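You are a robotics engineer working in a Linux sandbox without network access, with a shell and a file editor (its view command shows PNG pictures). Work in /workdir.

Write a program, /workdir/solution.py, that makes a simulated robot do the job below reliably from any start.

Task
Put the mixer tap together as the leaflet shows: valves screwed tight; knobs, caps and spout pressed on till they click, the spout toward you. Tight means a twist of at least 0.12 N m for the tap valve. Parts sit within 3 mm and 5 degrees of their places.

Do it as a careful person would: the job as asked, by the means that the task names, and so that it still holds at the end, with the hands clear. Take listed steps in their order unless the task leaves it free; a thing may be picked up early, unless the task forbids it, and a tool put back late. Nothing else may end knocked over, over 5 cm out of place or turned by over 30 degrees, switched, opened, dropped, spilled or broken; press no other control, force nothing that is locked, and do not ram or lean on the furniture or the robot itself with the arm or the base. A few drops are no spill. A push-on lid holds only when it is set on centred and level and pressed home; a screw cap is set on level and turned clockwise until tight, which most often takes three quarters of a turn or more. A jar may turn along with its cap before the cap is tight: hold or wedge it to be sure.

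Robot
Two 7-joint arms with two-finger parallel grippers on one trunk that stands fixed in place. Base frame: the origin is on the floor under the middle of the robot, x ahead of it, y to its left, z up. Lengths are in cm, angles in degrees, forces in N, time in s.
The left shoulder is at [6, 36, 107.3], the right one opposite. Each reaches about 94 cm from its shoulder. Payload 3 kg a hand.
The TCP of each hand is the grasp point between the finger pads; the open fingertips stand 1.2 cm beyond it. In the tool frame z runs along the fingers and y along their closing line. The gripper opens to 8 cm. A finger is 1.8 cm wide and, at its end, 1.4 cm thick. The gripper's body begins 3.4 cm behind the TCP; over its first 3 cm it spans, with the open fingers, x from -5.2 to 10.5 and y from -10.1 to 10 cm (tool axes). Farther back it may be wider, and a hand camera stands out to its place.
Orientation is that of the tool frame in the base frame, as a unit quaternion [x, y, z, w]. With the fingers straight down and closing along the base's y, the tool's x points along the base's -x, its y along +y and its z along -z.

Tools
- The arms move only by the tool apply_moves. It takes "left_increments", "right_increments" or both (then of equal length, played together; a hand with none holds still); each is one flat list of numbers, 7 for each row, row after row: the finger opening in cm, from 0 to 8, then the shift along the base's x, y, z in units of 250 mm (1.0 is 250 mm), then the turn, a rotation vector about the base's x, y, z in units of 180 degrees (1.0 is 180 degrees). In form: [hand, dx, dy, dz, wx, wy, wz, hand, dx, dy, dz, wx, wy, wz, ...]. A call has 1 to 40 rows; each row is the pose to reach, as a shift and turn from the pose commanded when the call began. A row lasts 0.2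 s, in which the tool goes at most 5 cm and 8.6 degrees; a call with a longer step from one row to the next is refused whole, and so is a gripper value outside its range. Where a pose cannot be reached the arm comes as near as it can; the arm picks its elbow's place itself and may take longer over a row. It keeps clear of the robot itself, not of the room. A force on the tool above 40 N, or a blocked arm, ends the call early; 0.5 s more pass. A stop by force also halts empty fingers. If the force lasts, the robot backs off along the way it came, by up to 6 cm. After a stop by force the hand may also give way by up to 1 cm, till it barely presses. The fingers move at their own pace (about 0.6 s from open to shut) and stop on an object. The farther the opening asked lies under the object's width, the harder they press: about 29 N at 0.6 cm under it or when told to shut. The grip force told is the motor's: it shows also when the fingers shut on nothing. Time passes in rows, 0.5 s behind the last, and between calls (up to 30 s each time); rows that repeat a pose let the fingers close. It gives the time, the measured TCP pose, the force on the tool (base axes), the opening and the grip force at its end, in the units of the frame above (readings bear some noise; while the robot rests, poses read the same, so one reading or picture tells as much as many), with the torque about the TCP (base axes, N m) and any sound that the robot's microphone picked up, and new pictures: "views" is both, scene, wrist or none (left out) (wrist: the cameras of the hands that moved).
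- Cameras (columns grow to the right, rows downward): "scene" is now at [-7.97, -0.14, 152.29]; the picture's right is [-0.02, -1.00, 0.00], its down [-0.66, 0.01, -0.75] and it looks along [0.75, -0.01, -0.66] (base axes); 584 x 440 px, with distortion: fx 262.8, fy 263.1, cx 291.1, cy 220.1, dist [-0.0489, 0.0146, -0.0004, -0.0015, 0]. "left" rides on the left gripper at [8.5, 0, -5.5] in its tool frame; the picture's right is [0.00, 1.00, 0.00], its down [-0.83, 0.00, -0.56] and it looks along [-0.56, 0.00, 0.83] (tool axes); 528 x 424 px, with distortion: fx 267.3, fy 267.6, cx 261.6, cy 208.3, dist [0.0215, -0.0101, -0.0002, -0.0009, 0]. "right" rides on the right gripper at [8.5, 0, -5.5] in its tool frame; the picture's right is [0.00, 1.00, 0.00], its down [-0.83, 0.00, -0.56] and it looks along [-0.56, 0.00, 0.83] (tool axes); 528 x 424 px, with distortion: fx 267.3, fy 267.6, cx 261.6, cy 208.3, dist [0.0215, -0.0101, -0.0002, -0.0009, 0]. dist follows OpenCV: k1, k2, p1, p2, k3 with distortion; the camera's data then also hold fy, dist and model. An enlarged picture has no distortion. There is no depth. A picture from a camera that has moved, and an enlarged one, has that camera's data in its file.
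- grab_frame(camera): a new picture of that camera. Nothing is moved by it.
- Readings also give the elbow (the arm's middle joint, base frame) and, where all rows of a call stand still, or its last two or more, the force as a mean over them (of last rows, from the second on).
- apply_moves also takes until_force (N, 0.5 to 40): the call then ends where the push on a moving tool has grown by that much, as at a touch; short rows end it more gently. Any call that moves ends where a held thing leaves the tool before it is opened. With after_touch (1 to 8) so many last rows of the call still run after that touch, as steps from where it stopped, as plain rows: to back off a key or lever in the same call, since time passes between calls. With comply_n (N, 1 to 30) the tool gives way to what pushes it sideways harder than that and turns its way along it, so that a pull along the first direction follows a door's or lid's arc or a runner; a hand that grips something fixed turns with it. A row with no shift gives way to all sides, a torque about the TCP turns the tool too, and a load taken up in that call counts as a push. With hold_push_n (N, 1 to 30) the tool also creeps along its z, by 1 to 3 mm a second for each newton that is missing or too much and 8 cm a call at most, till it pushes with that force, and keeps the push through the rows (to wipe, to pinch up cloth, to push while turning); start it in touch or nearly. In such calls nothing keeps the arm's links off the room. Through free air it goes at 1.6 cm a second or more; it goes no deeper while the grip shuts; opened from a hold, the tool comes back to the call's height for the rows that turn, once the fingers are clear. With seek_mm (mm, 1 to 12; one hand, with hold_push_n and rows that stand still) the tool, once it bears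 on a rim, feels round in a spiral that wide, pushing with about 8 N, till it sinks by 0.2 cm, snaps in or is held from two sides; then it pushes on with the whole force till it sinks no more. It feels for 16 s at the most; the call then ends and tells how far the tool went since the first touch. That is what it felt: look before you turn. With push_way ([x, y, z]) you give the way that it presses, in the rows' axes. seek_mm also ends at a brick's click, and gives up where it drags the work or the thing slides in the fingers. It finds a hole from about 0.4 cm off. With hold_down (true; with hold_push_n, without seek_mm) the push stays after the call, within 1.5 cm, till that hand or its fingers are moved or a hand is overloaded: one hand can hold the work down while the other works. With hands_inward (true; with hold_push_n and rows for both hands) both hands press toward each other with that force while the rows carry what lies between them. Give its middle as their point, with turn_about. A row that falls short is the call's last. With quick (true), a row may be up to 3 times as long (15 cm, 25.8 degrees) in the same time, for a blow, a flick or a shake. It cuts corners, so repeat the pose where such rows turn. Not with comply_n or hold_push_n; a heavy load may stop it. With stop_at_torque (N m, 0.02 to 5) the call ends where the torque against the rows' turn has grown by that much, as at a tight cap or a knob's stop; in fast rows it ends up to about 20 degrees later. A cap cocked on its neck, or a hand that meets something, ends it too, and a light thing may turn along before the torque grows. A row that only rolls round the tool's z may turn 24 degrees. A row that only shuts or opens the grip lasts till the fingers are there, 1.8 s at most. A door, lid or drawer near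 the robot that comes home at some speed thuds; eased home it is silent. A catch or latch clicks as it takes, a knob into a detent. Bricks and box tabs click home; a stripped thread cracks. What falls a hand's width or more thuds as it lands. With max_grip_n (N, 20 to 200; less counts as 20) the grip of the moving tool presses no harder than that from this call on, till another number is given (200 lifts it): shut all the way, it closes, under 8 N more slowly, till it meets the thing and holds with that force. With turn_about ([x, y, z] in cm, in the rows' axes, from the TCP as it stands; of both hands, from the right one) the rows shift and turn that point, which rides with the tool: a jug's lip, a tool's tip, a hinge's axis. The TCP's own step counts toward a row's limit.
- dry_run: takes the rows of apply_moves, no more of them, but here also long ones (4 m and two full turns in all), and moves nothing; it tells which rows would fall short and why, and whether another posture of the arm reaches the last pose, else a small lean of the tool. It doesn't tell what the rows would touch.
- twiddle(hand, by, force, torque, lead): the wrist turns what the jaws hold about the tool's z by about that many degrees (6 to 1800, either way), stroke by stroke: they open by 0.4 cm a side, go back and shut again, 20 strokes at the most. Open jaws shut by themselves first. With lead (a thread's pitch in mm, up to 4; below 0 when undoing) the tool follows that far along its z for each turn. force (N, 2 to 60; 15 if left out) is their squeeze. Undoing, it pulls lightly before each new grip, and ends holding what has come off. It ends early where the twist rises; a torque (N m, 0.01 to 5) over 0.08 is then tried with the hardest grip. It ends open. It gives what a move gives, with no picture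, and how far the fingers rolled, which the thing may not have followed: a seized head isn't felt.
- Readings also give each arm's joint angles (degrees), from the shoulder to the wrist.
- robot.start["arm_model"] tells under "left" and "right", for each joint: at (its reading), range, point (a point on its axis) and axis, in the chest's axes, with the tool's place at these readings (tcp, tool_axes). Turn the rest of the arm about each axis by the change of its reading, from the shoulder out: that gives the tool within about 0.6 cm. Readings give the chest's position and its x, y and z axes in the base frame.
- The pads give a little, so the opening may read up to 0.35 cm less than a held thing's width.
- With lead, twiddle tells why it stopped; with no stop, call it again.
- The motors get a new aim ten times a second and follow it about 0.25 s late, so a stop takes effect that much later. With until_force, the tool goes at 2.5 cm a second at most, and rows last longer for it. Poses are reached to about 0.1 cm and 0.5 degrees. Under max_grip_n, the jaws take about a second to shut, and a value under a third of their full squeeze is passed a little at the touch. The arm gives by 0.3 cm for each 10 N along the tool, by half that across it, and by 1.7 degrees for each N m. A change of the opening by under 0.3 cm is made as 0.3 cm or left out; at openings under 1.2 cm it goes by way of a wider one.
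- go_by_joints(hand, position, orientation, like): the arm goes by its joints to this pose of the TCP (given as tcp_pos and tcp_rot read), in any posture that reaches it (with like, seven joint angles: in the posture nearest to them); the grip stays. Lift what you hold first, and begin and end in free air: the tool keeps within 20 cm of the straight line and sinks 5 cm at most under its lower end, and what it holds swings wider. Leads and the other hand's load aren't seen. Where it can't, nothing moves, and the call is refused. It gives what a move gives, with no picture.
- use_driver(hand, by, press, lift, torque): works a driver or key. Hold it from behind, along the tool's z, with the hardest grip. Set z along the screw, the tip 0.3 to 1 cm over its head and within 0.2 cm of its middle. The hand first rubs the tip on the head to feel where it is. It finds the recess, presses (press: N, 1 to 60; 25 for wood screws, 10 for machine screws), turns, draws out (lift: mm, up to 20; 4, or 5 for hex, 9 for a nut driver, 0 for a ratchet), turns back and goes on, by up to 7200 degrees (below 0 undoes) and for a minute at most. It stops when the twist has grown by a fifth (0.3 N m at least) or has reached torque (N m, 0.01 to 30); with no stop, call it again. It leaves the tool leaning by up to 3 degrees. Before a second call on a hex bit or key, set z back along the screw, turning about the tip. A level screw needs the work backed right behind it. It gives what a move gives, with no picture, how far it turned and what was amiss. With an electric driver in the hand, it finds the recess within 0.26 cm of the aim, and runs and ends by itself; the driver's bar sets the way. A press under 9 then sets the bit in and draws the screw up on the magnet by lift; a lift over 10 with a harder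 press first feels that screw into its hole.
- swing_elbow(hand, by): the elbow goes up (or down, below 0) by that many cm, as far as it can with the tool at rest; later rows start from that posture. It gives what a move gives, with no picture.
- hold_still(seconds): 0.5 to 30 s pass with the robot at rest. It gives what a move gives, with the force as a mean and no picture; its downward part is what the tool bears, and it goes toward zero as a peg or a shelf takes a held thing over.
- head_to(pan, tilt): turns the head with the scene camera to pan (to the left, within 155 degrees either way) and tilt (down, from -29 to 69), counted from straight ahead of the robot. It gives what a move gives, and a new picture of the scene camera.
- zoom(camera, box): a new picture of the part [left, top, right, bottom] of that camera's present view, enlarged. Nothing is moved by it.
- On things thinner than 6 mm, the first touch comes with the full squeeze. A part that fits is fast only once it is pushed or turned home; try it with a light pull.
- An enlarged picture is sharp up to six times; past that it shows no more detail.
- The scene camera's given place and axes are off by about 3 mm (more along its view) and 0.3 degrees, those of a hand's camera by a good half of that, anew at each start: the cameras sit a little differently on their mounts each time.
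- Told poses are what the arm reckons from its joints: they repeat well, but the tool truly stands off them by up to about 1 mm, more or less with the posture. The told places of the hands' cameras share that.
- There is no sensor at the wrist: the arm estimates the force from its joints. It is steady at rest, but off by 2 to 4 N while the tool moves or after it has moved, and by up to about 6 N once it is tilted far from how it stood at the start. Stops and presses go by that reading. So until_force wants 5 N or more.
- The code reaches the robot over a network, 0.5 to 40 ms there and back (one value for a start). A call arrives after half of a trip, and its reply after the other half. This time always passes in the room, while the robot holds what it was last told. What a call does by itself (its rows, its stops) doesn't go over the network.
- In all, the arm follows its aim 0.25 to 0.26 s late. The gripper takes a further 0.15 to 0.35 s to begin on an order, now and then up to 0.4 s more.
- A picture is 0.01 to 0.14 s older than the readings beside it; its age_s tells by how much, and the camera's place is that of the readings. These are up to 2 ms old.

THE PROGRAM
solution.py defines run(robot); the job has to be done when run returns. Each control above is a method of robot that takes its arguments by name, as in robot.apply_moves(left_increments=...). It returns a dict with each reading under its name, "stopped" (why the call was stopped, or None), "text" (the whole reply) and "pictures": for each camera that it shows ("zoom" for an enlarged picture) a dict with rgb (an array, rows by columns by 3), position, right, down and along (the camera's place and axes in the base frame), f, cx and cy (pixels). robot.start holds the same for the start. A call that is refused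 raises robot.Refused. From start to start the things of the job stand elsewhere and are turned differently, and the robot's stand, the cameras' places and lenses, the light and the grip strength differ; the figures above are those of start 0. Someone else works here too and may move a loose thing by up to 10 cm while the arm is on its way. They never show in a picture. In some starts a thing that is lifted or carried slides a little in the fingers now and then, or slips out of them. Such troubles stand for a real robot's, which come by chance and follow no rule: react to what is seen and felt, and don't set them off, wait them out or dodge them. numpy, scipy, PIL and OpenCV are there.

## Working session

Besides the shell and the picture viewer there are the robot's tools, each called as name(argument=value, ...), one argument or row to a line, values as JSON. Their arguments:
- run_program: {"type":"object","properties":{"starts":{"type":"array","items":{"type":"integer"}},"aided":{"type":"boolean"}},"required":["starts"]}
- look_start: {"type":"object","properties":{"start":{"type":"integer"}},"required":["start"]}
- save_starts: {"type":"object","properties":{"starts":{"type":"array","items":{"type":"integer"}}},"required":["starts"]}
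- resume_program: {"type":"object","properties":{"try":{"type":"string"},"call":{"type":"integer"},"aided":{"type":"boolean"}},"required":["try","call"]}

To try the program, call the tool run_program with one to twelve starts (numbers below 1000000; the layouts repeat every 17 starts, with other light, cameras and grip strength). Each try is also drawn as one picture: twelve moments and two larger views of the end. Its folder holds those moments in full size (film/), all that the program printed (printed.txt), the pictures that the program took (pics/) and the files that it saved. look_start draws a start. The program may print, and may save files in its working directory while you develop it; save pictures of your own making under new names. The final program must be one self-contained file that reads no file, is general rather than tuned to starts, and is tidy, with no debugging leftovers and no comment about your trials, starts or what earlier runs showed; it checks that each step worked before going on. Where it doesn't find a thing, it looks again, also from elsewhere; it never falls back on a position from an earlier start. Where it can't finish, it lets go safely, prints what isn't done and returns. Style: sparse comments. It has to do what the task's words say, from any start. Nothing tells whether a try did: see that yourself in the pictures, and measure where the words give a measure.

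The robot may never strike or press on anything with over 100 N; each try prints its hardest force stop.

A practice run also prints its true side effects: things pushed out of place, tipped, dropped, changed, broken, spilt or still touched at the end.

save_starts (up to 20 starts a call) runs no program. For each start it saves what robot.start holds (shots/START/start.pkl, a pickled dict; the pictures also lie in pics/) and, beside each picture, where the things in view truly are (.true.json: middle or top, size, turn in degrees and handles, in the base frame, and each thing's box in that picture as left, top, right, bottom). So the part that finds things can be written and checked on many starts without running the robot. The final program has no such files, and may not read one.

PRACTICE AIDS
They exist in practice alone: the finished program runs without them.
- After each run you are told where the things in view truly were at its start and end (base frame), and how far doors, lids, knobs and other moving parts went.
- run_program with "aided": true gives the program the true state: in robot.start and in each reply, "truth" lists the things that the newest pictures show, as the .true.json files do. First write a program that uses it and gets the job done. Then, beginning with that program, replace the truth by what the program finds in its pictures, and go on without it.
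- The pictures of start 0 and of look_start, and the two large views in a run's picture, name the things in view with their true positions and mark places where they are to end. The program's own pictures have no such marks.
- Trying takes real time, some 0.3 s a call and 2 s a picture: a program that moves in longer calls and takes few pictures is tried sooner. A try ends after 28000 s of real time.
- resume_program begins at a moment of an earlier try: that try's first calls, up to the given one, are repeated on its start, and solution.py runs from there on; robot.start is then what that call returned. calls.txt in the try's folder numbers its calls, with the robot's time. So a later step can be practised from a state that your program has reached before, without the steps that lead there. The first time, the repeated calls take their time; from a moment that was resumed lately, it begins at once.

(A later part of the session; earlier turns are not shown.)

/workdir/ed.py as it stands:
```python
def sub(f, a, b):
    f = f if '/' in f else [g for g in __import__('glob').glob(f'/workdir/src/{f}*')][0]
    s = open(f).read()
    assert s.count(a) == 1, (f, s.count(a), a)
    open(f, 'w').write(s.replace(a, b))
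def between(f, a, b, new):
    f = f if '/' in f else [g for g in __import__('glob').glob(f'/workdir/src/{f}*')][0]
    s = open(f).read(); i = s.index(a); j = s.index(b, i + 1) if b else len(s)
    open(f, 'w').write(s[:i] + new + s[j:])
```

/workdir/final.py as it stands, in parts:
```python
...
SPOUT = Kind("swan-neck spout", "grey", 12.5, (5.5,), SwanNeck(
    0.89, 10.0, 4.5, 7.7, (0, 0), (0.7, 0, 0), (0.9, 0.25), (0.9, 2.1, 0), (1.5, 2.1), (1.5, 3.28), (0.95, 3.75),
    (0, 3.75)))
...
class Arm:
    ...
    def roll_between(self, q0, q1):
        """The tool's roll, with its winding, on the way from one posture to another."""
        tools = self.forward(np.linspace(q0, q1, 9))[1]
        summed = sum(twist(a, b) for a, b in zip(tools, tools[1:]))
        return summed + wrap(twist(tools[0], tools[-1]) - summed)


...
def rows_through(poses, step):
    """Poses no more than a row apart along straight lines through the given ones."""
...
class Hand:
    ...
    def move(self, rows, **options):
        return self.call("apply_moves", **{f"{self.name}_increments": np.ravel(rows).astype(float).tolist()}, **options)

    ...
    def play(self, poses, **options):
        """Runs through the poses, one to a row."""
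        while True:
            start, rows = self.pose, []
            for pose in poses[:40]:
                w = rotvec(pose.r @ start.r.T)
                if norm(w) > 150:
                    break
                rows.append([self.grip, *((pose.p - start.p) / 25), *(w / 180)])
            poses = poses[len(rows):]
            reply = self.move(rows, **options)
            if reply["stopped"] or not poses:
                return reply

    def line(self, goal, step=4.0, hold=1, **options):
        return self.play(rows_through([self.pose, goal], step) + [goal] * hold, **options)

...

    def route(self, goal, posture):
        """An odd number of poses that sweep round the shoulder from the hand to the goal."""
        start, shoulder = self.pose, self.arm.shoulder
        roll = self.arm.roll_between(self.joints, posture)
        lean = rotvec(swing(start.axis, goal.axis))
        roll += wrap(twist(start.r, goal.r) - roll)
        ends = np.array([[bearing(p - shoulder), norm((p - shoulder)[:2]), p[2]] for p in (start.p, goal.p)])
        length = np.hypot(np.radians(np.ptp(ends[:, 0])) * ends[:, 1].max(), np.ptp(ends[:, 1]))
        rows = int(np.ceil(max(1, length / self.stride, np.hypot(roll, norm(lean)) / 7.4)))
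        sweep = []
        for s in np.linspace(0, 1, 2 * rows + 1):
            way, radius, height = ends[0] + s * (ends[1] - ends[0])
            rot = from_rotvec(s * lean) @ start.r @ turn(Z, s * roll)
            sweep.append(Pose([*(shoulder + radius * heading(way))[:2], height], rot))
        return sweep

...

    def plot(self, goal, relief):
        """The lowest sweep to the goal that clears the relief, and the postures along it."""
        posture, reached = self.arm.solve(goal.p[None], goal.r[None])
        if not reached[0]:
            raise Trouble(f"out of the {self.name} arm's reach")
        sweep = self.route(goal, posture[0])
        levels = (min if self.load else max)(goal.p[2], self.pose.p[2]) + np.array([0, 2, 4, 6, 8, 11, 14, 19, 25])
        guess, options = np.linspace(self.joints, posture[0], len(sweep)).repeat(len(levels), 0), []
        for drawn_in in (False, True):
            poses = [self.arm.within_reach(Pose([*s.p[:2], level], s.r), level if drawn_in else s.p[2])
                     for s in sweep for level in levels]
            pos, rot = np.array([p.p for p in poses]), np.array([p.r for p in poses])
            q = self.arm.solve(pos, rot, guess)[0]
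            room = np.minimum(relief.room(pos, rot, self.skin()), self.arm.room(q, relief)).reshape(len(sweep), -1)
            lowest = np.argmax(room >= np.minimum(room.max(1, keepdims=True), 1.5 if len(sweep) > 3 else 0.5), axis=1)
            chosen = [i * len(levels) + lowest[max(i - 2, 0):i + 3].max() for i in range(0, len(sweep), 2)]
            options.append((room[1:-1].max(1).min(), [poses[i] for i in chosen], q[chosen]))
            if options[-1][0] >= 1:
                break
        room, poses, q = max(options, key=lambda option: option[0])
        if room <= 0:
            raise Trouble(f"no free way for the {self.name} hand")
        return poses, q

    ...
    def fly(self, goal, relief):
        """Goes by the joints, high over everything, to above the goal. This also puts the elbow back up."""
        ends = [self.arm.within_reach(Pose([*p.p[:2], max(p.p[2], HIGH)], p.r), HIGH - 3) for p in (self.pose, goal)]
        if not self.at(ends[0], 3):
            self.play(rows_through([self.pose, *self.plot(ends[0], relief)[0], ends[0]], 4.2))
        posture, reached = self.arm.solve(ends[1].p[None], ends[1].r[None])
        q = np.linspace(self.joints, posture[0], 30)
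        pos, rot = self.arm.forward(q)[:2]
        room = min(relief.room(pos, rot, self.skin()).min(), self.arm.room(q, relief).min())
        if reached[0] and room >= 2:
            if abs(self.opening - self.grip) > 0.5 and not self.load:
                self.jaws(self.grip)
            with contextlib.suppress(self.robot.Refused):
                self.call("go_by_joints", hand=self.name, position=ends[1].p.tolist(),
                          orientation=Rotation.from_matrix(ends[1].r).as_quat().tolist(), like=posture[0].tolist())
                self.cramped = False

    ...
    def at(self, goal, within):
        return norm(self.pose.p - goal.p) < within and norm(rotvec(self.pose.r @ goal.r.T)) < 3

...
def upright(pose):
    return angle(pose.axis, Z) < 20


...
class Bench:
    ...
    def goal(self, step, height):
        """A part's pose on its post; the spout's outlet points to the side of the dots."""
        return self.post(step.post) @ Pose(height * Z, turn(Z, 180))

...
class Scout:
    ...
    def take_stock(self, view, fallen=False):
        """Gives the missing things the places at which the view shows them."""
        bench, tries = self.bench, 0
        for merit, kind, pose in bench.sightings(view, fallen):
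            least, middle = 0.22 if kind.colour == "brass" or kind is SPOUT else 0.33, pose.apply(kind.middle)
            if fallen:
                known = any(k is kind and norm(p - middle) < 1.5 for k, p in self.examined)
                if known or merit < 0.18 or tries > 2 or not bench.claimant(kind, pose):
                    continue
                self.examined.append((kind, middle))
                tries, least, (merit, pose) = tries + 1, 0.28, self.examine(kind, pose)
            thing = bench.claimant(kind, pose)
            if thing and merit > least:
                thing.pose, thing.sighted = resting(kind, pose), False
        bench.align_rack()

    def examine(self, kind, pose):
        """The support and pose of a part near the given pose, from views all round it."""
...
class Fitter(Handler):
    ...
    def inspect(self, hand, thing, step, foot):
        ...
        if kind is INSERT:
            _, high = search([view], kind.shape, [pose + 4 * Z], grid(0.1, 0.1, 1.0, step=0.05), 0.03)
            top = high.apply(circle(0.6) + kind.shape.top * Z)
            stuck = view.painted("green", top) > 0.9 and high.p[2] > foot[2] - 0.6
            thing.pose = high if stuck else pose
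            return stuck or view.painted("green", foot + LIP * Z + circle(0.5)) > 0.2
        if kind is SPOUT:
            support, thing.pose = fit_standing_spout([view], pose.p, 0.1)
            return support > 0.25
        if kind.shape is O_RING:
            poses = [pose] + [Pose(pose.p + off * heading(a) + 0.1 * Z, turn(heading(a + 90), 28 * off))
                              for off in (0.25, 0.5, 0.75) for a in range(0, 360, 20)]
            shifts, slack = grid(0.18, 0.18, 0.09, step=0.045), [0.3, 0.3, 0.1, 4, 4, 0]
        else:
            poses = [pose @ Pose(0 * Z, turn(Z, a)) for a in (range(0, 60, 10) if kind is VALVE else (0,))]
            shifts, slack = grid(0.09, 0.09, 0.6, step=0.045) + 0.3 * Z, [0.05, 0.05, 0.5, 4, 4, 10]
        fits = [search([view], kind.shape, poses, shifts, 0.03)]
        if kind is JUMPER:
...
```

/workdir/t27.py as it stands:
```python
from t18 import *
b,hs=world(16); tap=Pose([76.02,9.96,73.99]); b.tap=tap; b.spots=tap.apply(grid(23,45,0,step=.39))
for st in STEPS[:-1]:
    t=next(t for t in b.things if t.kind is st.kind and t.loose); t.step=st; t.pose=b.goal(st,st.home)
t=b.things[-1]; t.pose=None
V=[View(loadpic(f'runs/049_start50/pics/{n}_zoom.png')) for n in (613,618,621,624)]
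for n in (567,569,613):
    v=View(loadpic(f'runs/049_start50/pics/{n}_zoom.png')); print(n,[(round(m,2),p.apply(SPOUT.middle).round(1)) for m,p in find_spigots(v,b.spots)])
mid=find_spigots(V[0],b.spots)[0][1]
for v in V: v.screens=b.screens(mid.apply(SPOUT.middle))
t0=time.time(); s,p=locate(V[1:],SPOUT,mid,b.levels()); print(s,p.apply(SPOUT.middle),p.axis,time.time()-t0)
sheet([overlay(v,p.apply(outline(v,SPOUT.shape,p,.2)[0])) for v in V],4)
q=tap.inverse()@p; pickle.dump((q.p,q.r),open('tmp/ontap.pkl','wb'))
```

View /workdir/runs/052_start68/film.png

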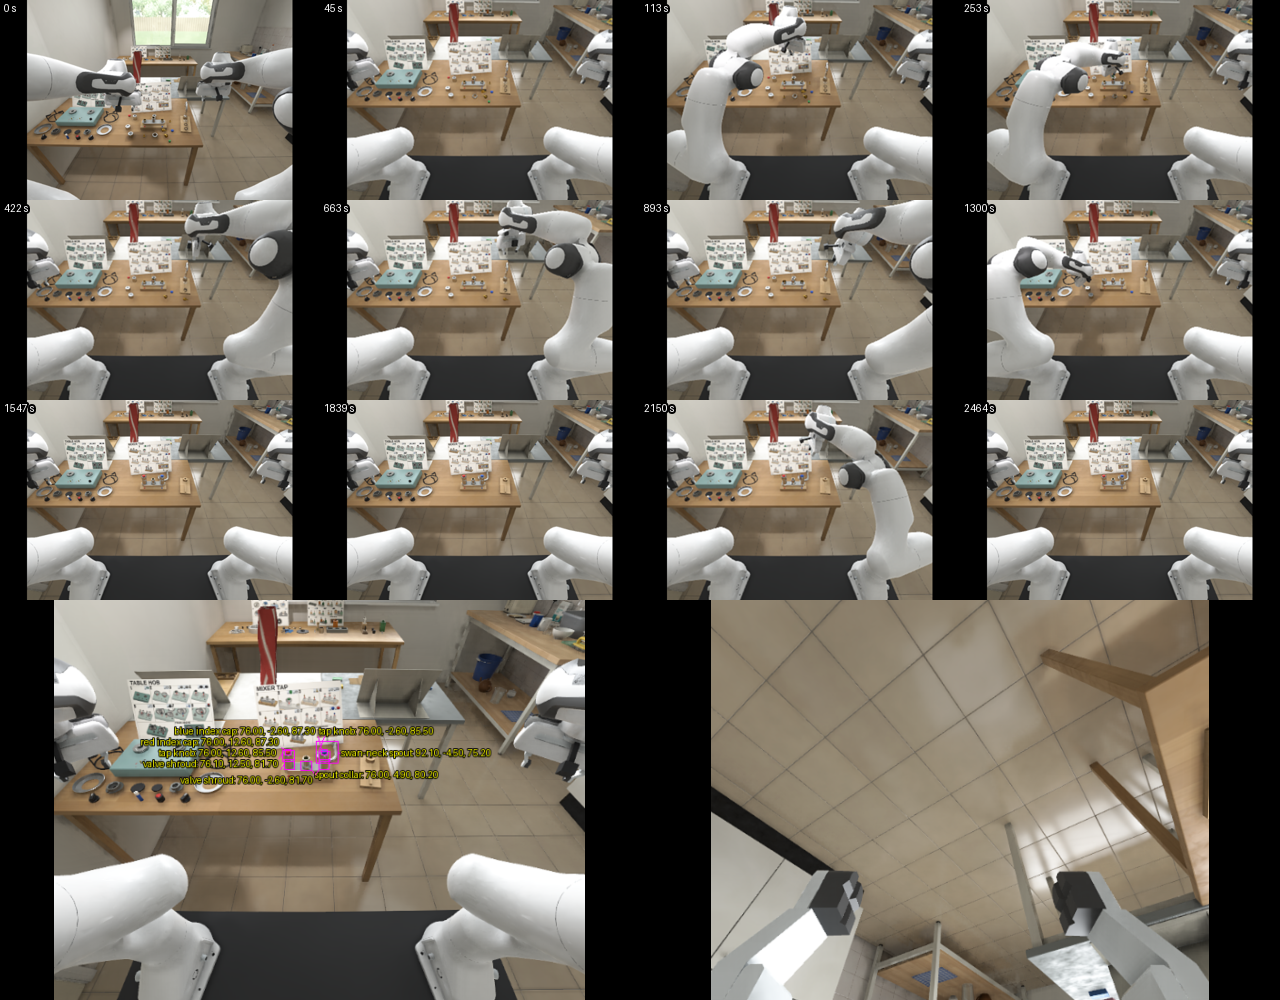

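```bash
cd /workdir && for s in 68 69 71 72 73; do echo == $s; awk '/DROP valve seal/{p=1} /plan spout ring/{p=0} p||/ offset /' runs/052_start$s/notes.txt | grep -E "DROP|offset|TROUBLE|fallen|GIVEUP|found|sight|grip |after|seated" | cut -c1-170 | head -34; done; echo; grep -h "after swan" runs/04[5-9]*/notes.txt runs/05*/notes.txt | awk '{print $5}' | sort -n | tr '\n' ' '; echo;  grep -h "sight swan" runs/04[5-9]*/notes.txt runs/05*/notes.txt | awk '{print $5}' | sort -n | tr '\n' ' '; echo; grep -h "found swan" runs/04[5-9]*/notes.txt runs/05*/notes.txt | awk '{print $5}' | sort -n | tr '\n' ' '; cat src/30_arm.py
```

```text
== 68
115 offset [ 0.956 -0.133  0.   ]
116 DROP valve seal [ 71.369 -23.158  78.667]
117 TROUBLE the valve seal slipped out of the hand
125 fallen valve seal 0.392 [ 70.392 -22.996  76.452] 0.0 TRUE d[ 0.01 -0.   -0.05] tilt 0
131 fallen valve seal 0.366 [ 70.423 -22.99   76.438] 0.0 TRUE d[-0.02 -0.01 -0.04] tilt 0
162 TROUBLE the valve seal can't be found
170 fallen valve seal 0.344 [ 70.445 -22.921  76.415] 0.0 TRUE d[-0.05 -0.08 -0.02] tilt 0
176 fallen valve seal 0.428 [ 71.39  -23.181  76.855] 15.066 TRUE d[ 0.01 -0.02 -0.05] tilt 15
177 found valve seal 0.428 [ 71.339 -23.172  76.662] [ 0.256 -0.045  0.966]
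181 sight valve seal 0.5 [ 71.347 -23.151  76.635] [ 0.008  0.021 -0.026] [ 0.255 -0.048  0.966] TRUE d[ 0.   -0.04 -0.03] tilt 15
184 grip 1.33 3.02 18.8
191 sight valve seal 0.57 [61.002 10.809 73.99 ] [ 0.003 -0.14   0.   ] [-0.  0.  1.] TRUE d[-0.1   0.09  0.01] tilt 0
193 grip 1.33 3.02 16.1
197 after valve seal 0.501 0.898 [ 0.011  0.05  -0.076] [-0.005  0.003  1.   ] TRUE d[-0.08  0.02  0.07] tilt 0
198 seated True True True
204 sight valve seal 0.54 [ 70.362 -22.933  76.216] [-0.065  0.058  0.026] [-0.  0.  1.] TRUE d[-0.06 -0.07 -0.02] tilt 0
206 grip 1.33 3.02 16.1
210 after valve seal 0.466 0.867 [-0.001  0.005 -0.037] [-0.011  0.011  1.   ] TRUE d[-0.02 -0.06  0.03] tilt 0
211 seated True True True
== 69
103 offset [-0.026  0.453  0.   ]
104 DROP valve seal [41.971  0.444 78.844]
105 TROUBLE the valve seal slipped out of the hand
110 fallen valve seal 0.385 [41.638  0.618 77.097] 11.474 TRUE d[-0.04  0.08 -0.3 ] tilt 11
111 found valve seal 0.385 [41.659  0.584 76.901] [-0.104  0.169  0.98 ]
113 sight valve seal 0.497 [41.669  0.549 76.848] [ 0.011 -0.035 -0.053] [-0.1    0.172  0.98 ] TRUE d[-0.05  0.12 -0.24] tilt 11
115 grip 1.27 3.02 33.0
120 after valve seal 0.488 0.833 [ 0.061 -0.036  0.019] [-0.003 -0.001  1.   ] TRUE d[-0.03  0.13 -0.2 ] tilt 0
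121 seated True True True
127 sight valve seal 0.532 [41.929  0.043 76.379] [-0.129  0.061  0.021] [ 0. -0.  1.] TRUE d[ 0.07 -0.14 -0.18] tilt 0
130 grip 1.27 3.02 32.8
134 after valve seal 0.454 0.855 [ 0.004  0.009 -0.029] [-0.002 -0.023  1.   ] TRUE d[ 0.05 -0.17 -0.15] tilt 0
135 seated True True True
== 71
118 offset [-0.156  0.155  0.   ]
119 DROP valve seal [34.193 -6.924 78.765]
120 TROUBLE the valve seal slipped out of the hand
123 fallen valve seal 0.366 [34.199 -6.82  77.028] 0.735 TRUE d[ 0.    0.02 -0.23] tilt 0
124 found valve seal 0.366 [34.201 -6.819 76.828] [-0.011 -0.006  1.   ]
128 sight valve seal 0.378 [34.222 -6.839 76.776] [ 0.021 -0.02  -0.052] [-0.012 -0.005  1.   ] TRUE d[-0.02  0.04 -0.18] tilt 0
131 grip 0.0 3.02 24.9
132 TROUBLE the jaws didn't close on the valve seal
138 sight valve seal 0.417 [34.269 -6.621 76.734] [ 0.047  0.218 -0.042] [-0.012 -0.006  1.   ] TRUE d[ 0.03  0.02 -0.13] tilt 0
140 grip 1.33 3.02 19.4
144 after valve seal 0.512 0.813 [ 0.003 -0.042 -0.08 ] [-0.005  0.018  1.   ] TRUE d[0.06 0.08 0.03] tilt 0
145 seated True True True
149 sight valve seal 0.504 [33.887 -6.982 76.229] [-0.517 -0.089 -0.001] [ 0. -0.  1.] TRUE d[ 0.01 -0.12 -0.03] tilt 0
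151 grip 1.29 3.02 32.3
155 after valve seal 0.429 0.81 [-0.059 -0.12   0.12 ] [-0.034 -0.125  0.992] TRUE d[-0.06 -0.1   0.03] tilt 7
156 seated True False True
162 after valve seal 0.476 0.761 [ 0.08  -0.032 -0.052] [0.001 0.003 1.   ] TRUE d[-0.11  0.09  0.  ] tilt 0
163 seated True True True
== 72
103 offset [0.149 0.202 0.   ]
104 DROP valve seal [ 80.894 -24.977  78.729]
105 TROUBLE the valve seal slipped out of the hand
110 fallen valve seal 0.379 [ 81.942 -25.04   76.927] 0.28 TRUE d[ 0.06  0.04 -0.13] tilt 0
111 found valve seal 0.379 [ 81.942 -25.041  76.727] [-0.     0.005  1.   ]
113 sight valve seal 0.474 [ 81.901 -25.033  76.672] [-0.041  0.008 -0.055] [-0.     0.005  1.   ] TRUE d[ 0.1   0.03 -0.07] tilt 0
115 grip 1.26 3.02 41.9
118 TROUBLE the valve seal slipped out of the hand
125 after valve seal 0.466 0.67 [-0.083  0.226  0.068] [-0.121  0.149  0.981] TRUE d[-0.06  0.25  0.14] tilt 11
126 after valve seal 0.541 0.704 [-0.072  0.199  0.015] [-0.115  0.143  0.983] TRUE d[-0.07  0.28  0.19] tilt 11
127 seated True False True
129 after valve seal 0.498 0.701 [-0.134  0.329  0.108] [-0.098  0.15   0.984] TRUE d[-0.01  0.05  0.1 ] tilt 11
130 seated True False True
132 after valve seal 0.435 0.855 [ 0.099  0.055 -0.06 ] [-0.016  0.001  1.   ] TRUE d[-0.06  0.05  0.06] tilt 0
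133 seated True True True
139 sight valve seal 0.163 [ 81.775 -25.572  76.178] [ 1.125 -0.456  0.001] [-0.  0.  1.] TRUE d[0.32 0.27 0.02] tilt 0
140 TROUBLE the valve seal is no longer where it was
143 fallen valve seal 0.436 [ 82.081 -25.29   76.507] 0.0 TRUE d[ 0.02 -0.01 -0.11] tilt 0
144 found valve seal 0.436 [ 82.081 -25.29   76.307] [ 0. -0.  1.]
146 fallen spout ring 0.45 [ 86.913 -26.128  76.562] 0.527 TRUE d[ 0.09  0.03 -0.16] tilt 0
147 found spout ring 0.45 [ 86.912 -26.129  76.362] [0.006 0.007 1.   ]
151 fallen swan-neck spout 0.442 [ 96.317 -27.721  82.793] 1.21 TRUE d[-0.17  0.1   0.2 ] tilt 2
152 found swan-neck spout 0.442 [ 91.72  -26.953  75.194] [ 0.021 -0.004  1.   ]
156 sight valve seal 0.52 [ 82.064 -25.314  76.262] [-0.017 -0.024 -0.045] [0. 0. 1.] TRUE d[ 0.04  0.01 -0.06] tilt 0
158 grip 1.26 3.02 41.9
162 after valve seal 0.473 0.877 [ 0.047  0.026 -0.028] [-0.004  0.007  1.   ] TRUE d[-0.07 -0.04  0.03] tilt 0
163 seated True True True
== 73
124 offset [0.811 0.938 0.   ]
125 DROP valve seal [ 72.993 -16.224  78.706]
126 TROUBLE the valve seal slipped out of the hand
129 fallen valve seal 0.458 [ 73.627 -14.354  75.675] 0.0 TRUE d[-0.03 -0.05 -0.07] tilt 180
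130 found valve seal 0.458 [ 73.627 -14.354  75.475] [-0. -0.  1.]
134 sight valve seal 0.509 [ 72.144 -17.034  76.194] [0.003 0.038 0.009] [ 0. -0.  1.] TRUE d[ 0.06 -0.07  0.01] tilt 0
138 grip 1.26 3.02 32.7
145 sight valve seal 0.001 [61.712 11.677 73.984] [-0.799  0.653 -0.   ] [ 0. -0.  1.] TRUE d[ 6.19 -2.68  0.02] tilt 0
146 TROUBLE the valve seal is no longer where it was
151 fallen valve seal 0.497 [67.811  9.02  74.281] 0.0 TRUE d[ 0.09 -0.02 -0.08] tilt 0
152 found valve seal 0.497 [67.811  9.02  74.081] [-0. -0.  1.]
154 sight valve seal 0.576 [67.887  8.984 74.05 ] [ 0.075 -0.036 -0.031] [-0. -0.  1.] TRUE d[ 0.01  0.02 -0.05] tilt 0
157 grip 1.32 3.02 19.9
161 after valve seal 0.489 0.823 [ 0.055 -0.103 -0.088] [-0.014  0.005  1.   ] TRUE d[-0.09  0.07  0.08] tilt 0
162 seated True True True
168 sight valve seal 0.567 [ 73.658 -14.308  75.457] [ 0.008  0.02  -0.01 ] [-0. -0.  1.] TRUE d[-0.06 -0.09 -0.06] tilt 180
171 sight valve seal 0.559 [ 73.674 -14.326  75.435] [ 0.016 -0.018 -0.022] [-0.  0.  1.] TRUE d[-0.07 -0.07 -0.04] tilt 180
173 grip 1.26 3.02 32.8
177 after valve seal 0.466 0.838 [0.027 0.022 0.014] [-0.002 -0.006  1.   ] 
178 seated True True True

0.143 0.19 0.252 0.402 0.415 0.425 0.435 0.435 0.436 0.438 0.438 0.444 0.446 0.455 0.458 0.469 0.483 0.484 0.488 0.493 0.544 
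0.047 0.145 0.295 0.314 0.344 0.367 0.389 0.414 0.419 0.424 0.434 0.45 0.455 0.464 0.471 0.499 0.503 0.504 0.509 0.512 0.514 0.517 0.519 0.524 0.524 0.53 0.53 0.532 0.533 0.533 0.535 0.537 0.538 0.542 0.544 0.548 0.548 0.549 0.551 0.555 0.56 0.579 0.581 
0.304 0.328 0.331 0.339 0.348 0.351 0.359 0.366 0.368 0.373 0.377 0.383 0.385 0.39 0.396 0.406 0.407 0.407 0.409 0.411 0.413 0.415 0.416 0.417 0.419 0.42 0.422 0.43 0.436 0.442 0.446 0.448 0.451 0.453 0.461 0.461 0.464 0.465 0.468 0.47 0.475 0.477 0.477 0.478 0.48 0.483 0.485 0.489 0.514 0.514 0.518 0.521 # ---------------------------------------------------------------- kinematics

UNDERSIDE = 6.2 * unit(np.vstack([-Z, circle(1, 7) - 1.7 * Z, circle(1, 12) - 0.6 * Z, circle(1, 14)]))


def spin(axes, radians):
    """Rotation matrices about unit axes, for arrays of either."""
    k = np.cross(np.eye(3), np.asarray(axes, float)[..., None, :])
    a = np.asarray(radians, float)[..., None, None]
    return np.eye(3) + np.sin(a) * k + (1 - np.cos(a)) * (k @ k)


def swing(a, b):
    """The shortest rotation that takes direction a to direction b."""
    axis = np.cross(a, b)
    return turn(unit(axis) if norm(axis) > 1e-9 else frame(a)[:, 0], angle(a, b))


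def twist(first, second):
    """The roll about the tool's z between two orientations."""
    return bearing((swing(first[:, 2], second[:, 2]) @ first).T @ second[:, 0])


class Arm:
    """Forward and inverse kinematics of one arm, for many poses at once."""

    def __init__(self, start, name):
        model = start["arm_model"][name]
        chest, origin = np.array(start["chest axes"], float), np.array(start["chest position"], float)
        self.home = np.array(model["at"], float)
        self.points = origin + np.array(model["point"]) @ chest
        self.axes = unit(np.array(model["axis"]) @ chest)
        self.tcp = origin + np.array(model["tcp"]) @ chest
        self.tool = Rotation.from_matrix((np.array(model["tool_axes"]) @ chest).T).as_matrix()
        self.shoulder = self.points[1]
        self.inward = -np.sign(self.shoulder[1] * self.axes[5, 1])
        self.low, self.high = (np.array(model["range"], float) + [5, -5]).T
        self.low[3] = 34

    def forward(self, q):
        steps = spin(self.axes, np.radians(q - self.home))
        rot, shift = np.tile(np.eye(3), (len(q), 1, 1)), np.zeros((len(q), 3))
        points, axes = [], []
        for i in range(7):
            points.append(rot @ self.points[i] + shift)
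            axes.append(rot @ self.axes[i])
            rot = rot @ steps[:, i]
            shift = points[-1] - rot @ self.points[i]
        return rot @ self.tcp + shift, rot @ self.tool, np.stack(points, 1), np.stack(axes, 1)

    def guess(self, pos, rot):
        wrist = pos - 20 * rot[:, :, 2] - self.shoulder
        q = np.tile([0.0, 20, 0, 95, 0, 65, 0], (len(pos), 1))
        q[:, 0] = np.degrees(np.arctan2(wrist[:, 1], wrist[:, 0])) * self.axes[0, 2]
        _, now, _, axes = self.forward(q)
        bent = spin(unit(np.cross(now[:, :, 2], rot[:, :, 2])),
                    np.arccos(np.clip((now[:, :, 2] * rot[:, :, 2]).sum(1), -1, 1))) @ now
        roll = np.degrees(np.arctan2((np.cross(bent[:, :, 0], rot[:, :, 0]) * rot[:, :, 2]).sum(1),
                                     (bent[:, :, 0] * rot[:, :, 0]).sum(1)))
        middle = (self.low[6] + self.high[6]) / 2
        q[:, 6] = middle + wrap(roll * np.sign((axes[:, 6] * now[:, :, 2]).sum(1)) - middle)
        return q

    def solve(self, pos, rot, q=None):
        """Joint angles for each pose, and whether the pose is reached."""
        q = np.clip(self.guess(pos, rot) if q is None else q, self.low, self.high)
        for i in range(36):
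            now, tool, points, axes = self.forward(q)
            miss = np.hstack([(pos - now) / 30,
                              Rotation.from_matrix(rot @ tool.transpose(0, 2, 1)).as_rotvec()])
            jac = np.concatenate([np.cross(axes, now[:, None] - points) / 30, axes], 2)
            free = np.ones_like(q)
            rest = np.radians(q) * [0, 0, -0.3, 0, -0.05, 0, 0] * (i < 24)
            for _ in range(2):
                j = jac * free[..., None]
                left = miss - np.einsum("nj,njk->nk", rest, j)
                gram = j.transpose(0, 2, 1) @ j + 1e-3 * np.eye(6)
                step = rest * free + (j @ np.linalg.solve(gram, left[..., None]))[..., 0]
                free = free * ~(((q <= self.low) & (step < 0)) | ((q >= self.high) & (step > 0)))
            step /= np.maximum(1, np.abs(step).max(1, keepdims=True) / 0.35)
            q = np.clip(q + np.degrees(step), self.low, self.high)
        return q, np.abs(miss).max(1) < 0.002

    def overreach(self, pos, rot):
        """By how much each pose lies beyond the stretched arm."""
        flange, axis = pos - 20.7 * rot[:, :, 2] - self.shoulder, rot[:, :, 2]
        along = (flange * axis).sum(1)
        return np.hypot(along, np.linalg.norm(flange - along[:, None] * axis, axis=1) - 8.8) - 71.6

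    def within_reach(self, pose, lowest):
        """The pose, lowered and drawn in as far as it takes to reach it."""
        spots = pose.p - np.outer(np.arange(0, max(pose.p[2] - lowest, 0) + 0.01, 0.5), Z)
        over = self.overreach(spots, np.tile(pose.r, (len(spots), 1, 1)))
        k = np.argmax(over <= max(over.min(), -1.5))
        return Pose(spots[k] - 1.2 * max(over[k], 0) * unit((pose.p - self.shoulder) * [1, 1, 0]), pose.r)

    def links(self, q):
        """Points along the middle of the wrist and the forearm, then in the housing on its inner side."""
        tcp, tool, points, axes = self.forward(q)
        elbow, wrist, flange = points[:, 3], points[:, 5], tcp - 20.7 * tool[:, :, 2]
        forearm = [wrist + s * (elbow - wrist) + out * self.inward * axes[:, 5]
                   for s, out in ((0, 0), (0.2, 0), (0.4, 0), (0.7, 0), (0, 7), (0.2, 6), (0.4, 3))]
        return np.stack([flange, (flange + wrist) / 2] + forearm, 1)

    def room(self, q, relief, shift=0 * Z):
        return relief.gap((self.links(q)[:, :, None] + UNDERSIDE + shift).reshape(len(q), -1, 3))

    def roll_between(self, q0, q1):
        """The tool's roll, with its winding, on the way from one posture to another."""
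        tools = self.forward(np.linspace(q0, q1, 9))[1]
        summed = sum(twist(a, b) for a, b in zip(tools, tools[1:]))
        return summed + wrap(twist(tools[0], tools[-1]) - summed)
```

```bash
cd /workdir && cat > e3.py <<'EOF'
from ed import *
sub('40','''            poses = poses[len(rows):]
            reply = self.move(rows, **options)
            if reply["stopped"] or not poses:
                return reply
''','''            reply = self.move(rows, **options)
            done, poses = poses[len(rows) - 1], poses[len(rows):]
            if reply["stopped"] or not poses or not self.at(done, 2):
                return reply
            poses = rows_through([self.pose, poses[0]], 4.5) + poses[1:]
''')
sub('40','''    def route(self, goal, posture):
        """An odd number of poses that sweep round the shoulder from the hand to the goal."""
        start, shoulder = self.pose, self.arm.shoulder
        roll = self.arm.roll_between(self.joints, posture)
''','''    def route(self, goal, roll):
        """An odd number of poses that sweep round the shoulder to the goal, with roughly this roll."""
        start, shoulder = self.pose, self.arm.shoulder
''')
sub('40','def plot(self, goal, relief):','def plot(self, goal, relief, unwind=True):')
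sub('40','sweep = self.route(goal, posture[0])','sweep = self.route(goal, self.arm.roll_between(self.joints, posture[0]) if unwind else 0)')
sub('40','*self.plot(ends[0], relief)[0], ends[0]]','*self.plot(ends[0], relief, False)[0], ends[0]]')
sub('85','''            return support > 0.25
''','''            return support > 0.32
''')
sub('75','''                tries, least, (merit, pose) = tries + 1, 0.28, self.examine(kind, pose)
''','''                tries, (merit, pose) = tries + 1, self.examine(kind, pose)
                least = 0.39 if kind is SPOUT and not upright(pose) else 0.28
''')
EOF
python e3.py && ./build.sh && python t27.py; python mkfinal.py; sed -n 1,330p final.py | sed -n 48,62p; cat src/20_solid.py
```

```text
567 [(np.float32(0.35), array([69.8, 12.2, 75.3])), (np.float32(0.27), array([78. , 15.7, 75.3]))]
569 [(np.float32(0.37), array([71.4, 11.8, 75.3]))]
613 [(np.float32(0.37), array([69. , 10.6, 75.3]))]
0.3814300902759579 [78.448  8.703 78.288] [ 0.772 -0.635 -0.026] 50.93154764175415
undefined: []
never used: ['run']
attrs never read: []
unused in edges {'spacing', 'eye'}
long: []
2622 lines; suspicious: []
    return turn(degrees, 1)


# ---------------------------------------------------------------- pictures

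# Colours as the shift of log(red / green) and log(blue / green) from the table's wood.
PAINTS = {"wood": (0, 0), "grey": (-0.19, 0.26), "red": (0.6, 0.16), "blue": (-0.42, 0.72),
          "green": (-0.52, -0.14), "brass": (0.03, -0.3)}


class View:
    """An undistorted picture with its camera. ground: points that are mostly bare table, if such are known."""

    def __init__(self, pic):
        self.rgb = np.asarray(pic["rgb"], np.float32)
# ---------------------------------------------------------------- shapes

def frame(axis):
    """A rotation whose third column is the given axis."""
    z = unit(np.asarray(axis, float))
    x = unit(np.cross(Y if abs(z[1]) < 0.9 else X, z))
    return np.column_stack([x, np.cross(z, x), z])


class Pose:
    """A place and an orientation; a @ b is b expressed outside of a."""

    def __init__(self, p, r=np.eye(3)):
        self.p, self.r = np.array(p, float), np.array(r, float)

    def __matmul__(self, other):
        return Pose(self.apply(other.p), self.r @ other.r)

    def __add__(self, shift):
        return Pose(self.p + shift, self.r)

    def apply(self, pts):
        return np.asarray(pts, float) @ self.r.T + self.p

    def local(self, pts):
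        return (pts - self.p) @ self.r

    def inverse(self):
        return Pose(-self.p @ self.r, self.r.T)

    @property
    def axis(self):
        return self.r[:, 2]


def about(pose, point, rot):
    """The pose turned about a point."""
    return Pose(point + rot @ (pose.p - point), rot @ pose.r)


def segment(a, b, spacing):
    a, b = np.array(a, float), np.array(b, float)
    count = max(2, int(norm(b - a) / spacing))
    return a + np.outer((np.arange(count) + 0.5) / count, b - a), np.tile(unit(b - a), (count, 1))


def joined(pieces):
    return tuple(np.concatenate(column) for column in zip(*pieces))


class Solid:
    """A turned shape from its closed (radius, height) profile; a third entry marks a soft corner."""
    CELL = 0.01

    def __init__(self, *profile):
        self.profile = np.array([p[:2] for p in profile], float)
        self.sharp = np.array([len(p) == 2 and p[0] > 0 for p in profile])
        self.radius, self.top = self.profile.max(0)
        self.foot, self.middle = self.profile[:, 1].min(), self.top / 2 * Z
        cells = np.round((self.profile - [0, self.foot]) / self.CELL).astype(np.int32) + [0, 4]
        mask = np.zeros(cells.max(0)[::-1] + 5, np.uint8)
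        cv2.fillPoly(mask, [cells], 1)
        self.mask = cv2.erode(mask, np.ones((3, 3), np.uint8)).astype(bool)

    def contains(self, pts):
        r = np.hypot(pts[..., 0], pts[..., 1]) / self.CELL + 0.5
        h = (pts[..., 2] - self.foot) / self.CELL + 4.5
        rows, cols = self.mask.shape
        return self.mask[np.clip(h, 0, rows - 1).astype(int), np.clip(r, 0, cols - 1).astype(int)]

    def hides(self, pts, eye):
        steps = np.concatenate([np.arange(0.03, 0.5, 0.03), np.arange(0.5, 7, 0.08)])
        return self.contains(pts[:, None] + steps[:, None] * unit(eye - pts)[:, None]).any(1)

    def lines(self, eye, spacing):
        """Creases and silhouettes as pieces of (points, tangents)."""
        pieces = []
        for i, (r, h) in enumerate(self.profile):
            if self.sharp[i]:
                a = np.linspace(0, 2 * np.pi, max(10, int(2 * np.pi * r / spacing)), endpoint=False)
                c, s = np.cos(a), np.sin(a)
                pieces.append((np.stack([r * c, r * s, h + 0 * a], 1), np.stack([-s, c, 0 * a], 1)))
            j = (i + 1) % len(self.profile)
            r2, h2 = self.profile[j]
            if h2 - h > 0.25 and r > 0 and (self.sharp[i] or self.sharp[j] or abs(unit(eye)[2]) < 0.5):
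                cos = (r + (r2 - r) / (h2 - h) * (eye[2] - h)) / max(np.hypot(*eye[:2]), 1e-6)
                for side in (-1, 1) if abs(cos) < 0.97 else ():
                    out = heading(bearing(eye) + side * np.degrees(np.arccos(cos)))
                    pieces.append(segment(r * out + h * Z, r2 * out + h2 * Z, spacing))
        return pieces

    def edges(self, eye, spacing):
        """Edge points that show from the eye, with their tangents, in the shape's own axes."""
        pts, tangents = joined(self.lines(eye, spacing))
        shown = ~self.hides(pts, eye)
        return pts[shown], tangents[shown]

    def section(self):
        """The corners of the narrowest cut through the axis."""
        return np.vstack([self.profile, self.profile * [-1, 1]])

    def skin(self):
        """Points all over the surface."""
        ring = np.vstack([segment([*a, 0], [*b, 0], 0.25)[0]
                          for a, b in zip(self.profile, np.roll(self.profile, 1, 0))] +
                         [np.pad(self.profile, ((0, 0), (0, 1)))])
        return np.vstack([np.outer(ring[:, 0], heading(a)) + np.outer(ring[:, 1], Z) for a in range(0, 360, 10)])


class Nut(Solid):
    """A turned shape with a hexagonal stretch whose flats face along y."""

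    def __init__(self, flats, low, high, *profile):
        super().__init__(*profile)
        self.flats, self.span = flats, (low, high)

    def contains(self, pts):
        across = np.abs(pts @ np.array([heading(a) for a in (30, 90, 150)]).T).max(-1)
        between = (pts[..., 2] > self.span[0]) & (pts[..., 2] < self.span[1] - 0.01)
        return super().contains(pts) | (between & (across < self.flats / 2 - 0.01))

    def section(self):
        return np.vstack([super().section(), list(itertools.product((-self.flats / 2, self.flats / 2), self.span))])

    def skin(self):
        corner, (low, high) = self.flats / np.sqrt(3), self.span
        return np.vstack([super().skin(), Solid((0, low), (corner, low), (corner, high), (0, high)).skin()])

    def lines(self, eye, spacing):
        corners = [self.flats / np.sqrt(3) * heading(a) for a in range(0, 420, 60)]
        low, high = (h * Z for h in self.span)
        pieces = super().lines(eye, spacing)
        for a, b in zip(corners, corners[1:]):
            pieces += [segment(a + low, a + high, spacing), segment(a + high, b + high, spacing)]
        return pieces


class SwanNeck(Solid):
    """A turned foot with a tube that rises from it and arches over toward x."""

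    def __init__(self, bore, rise, bend, outlet, *profile):
        super().__init__(*profile)
        self.tube, self.rise, self.bend = bore, rise, bend
        self.middle = np.array([bend, 0, (rise + bend + bore) / 2])
        a = np.radians(np.arange(0, 181, 3))
        arch = (np.stack([bend - bend * np.cos(a), 0 * a, rise + bend * np.sin(a)], 1),
                np.stack([np.sin(a), 0 * a, np.cos(a)], 1))
        self.spine = joined([segment(self.top * Z, rise * Z, 0.25), arch,
                             segment([2 * bend, 0, rise], [2 * bend, 0, outlet], 0.25)])

    def lines(self, eye, spacing):
        pts, tangents = self.spine
        side = self.tube * unit(np.cross(tangents, eye - pts))
        return super().lines(eye, spacing) + [(pts + side, tangents), (pts - side, tangents)]

    def hides(self, pts, eye):
        ray, to = unit(eye - pts), self.spine[0] - pts[:, None]
        along = np.maximum((to * ray[:, None]).sum(2), 0)
        gap = np.linalg.norm(to - along[..., None] * ray[:, None], axis=2).min(1)
        return super().hides(pts, eye) | (gap < 0.9 * self.tube)

    def skin(self):
        pts, tangents = self.spine
        return np.vstack([super().skin()] + [pts + 1.1 * self.tube * (c * Y + s * np.cross(tangents, Y))
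                                             for c, s, _ in map(heading, range(0, 360, 20))])


class Blocks:
    """Boxes given by their low and high corners."""

    def __init__(self, boxes):
        self.boxes = np.array(boxes, float)

    def edges(self, eye, spacing):
        return np.zeros((0, 3)), np.zeros((0, 3))

    def hides(self, pts, eye):
        ray = (eye - pts)[:, None, None] + 1e-9
        crossings = np.sort((self.boxes - pts[:, None, None]) / ray, axis=2)
        enter, leave = crossings[:, :, 0].max(2), crossings[:, :, 1].min(2)
        return ((enter < leave) & (leave > 0) & (enter < 1)).any(1)


class Group:
    """Shapes fixed to each other, each with its offset."""

    def __init__(self, *members):
        self.members = [(np.array(offset, float), shape) for offset, shape in members]

    def edges(self, eye, spacing):
        pieces = []
        for offset, shape in self.members:
            pts, tangents = shape.edges(eye - offset, spacing)
            pieces.append((pts + offset, tangents))
        pts, tangents = joined(pieces)
        shown = ~self.hides(pts, eye)
        return pts[shown], tangents[shown]

    def hides(self, pts, eye):
        return np.any([shape.hides(pts - offset, eye - offset) for offset, shape in self.members], axis=0)
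```

```bash
cd /workdir && cat > e4.py <<'EOF'
from ed import *
sub('75','''                tries, (merit, pose) = tries + 1, self.examine(kind, pose)
                least = 0.39 if kind is SPOUT and not upright(pose) else 0.28
''','''                tries, least, (merit, pose) = tries + 1, 0.28, self.examine(kind, pose)
''')
EOF
python e4.py && python mkfinal.py && cp final.py solution.py && python -c "import solution" && cp -r src tmp/src_053
```

```text
undefined: []
never used: ['run']
attrs never read: []
unused in edges {'spacing', 'eye'}
long: []
2621 lines; suspicious: []
```

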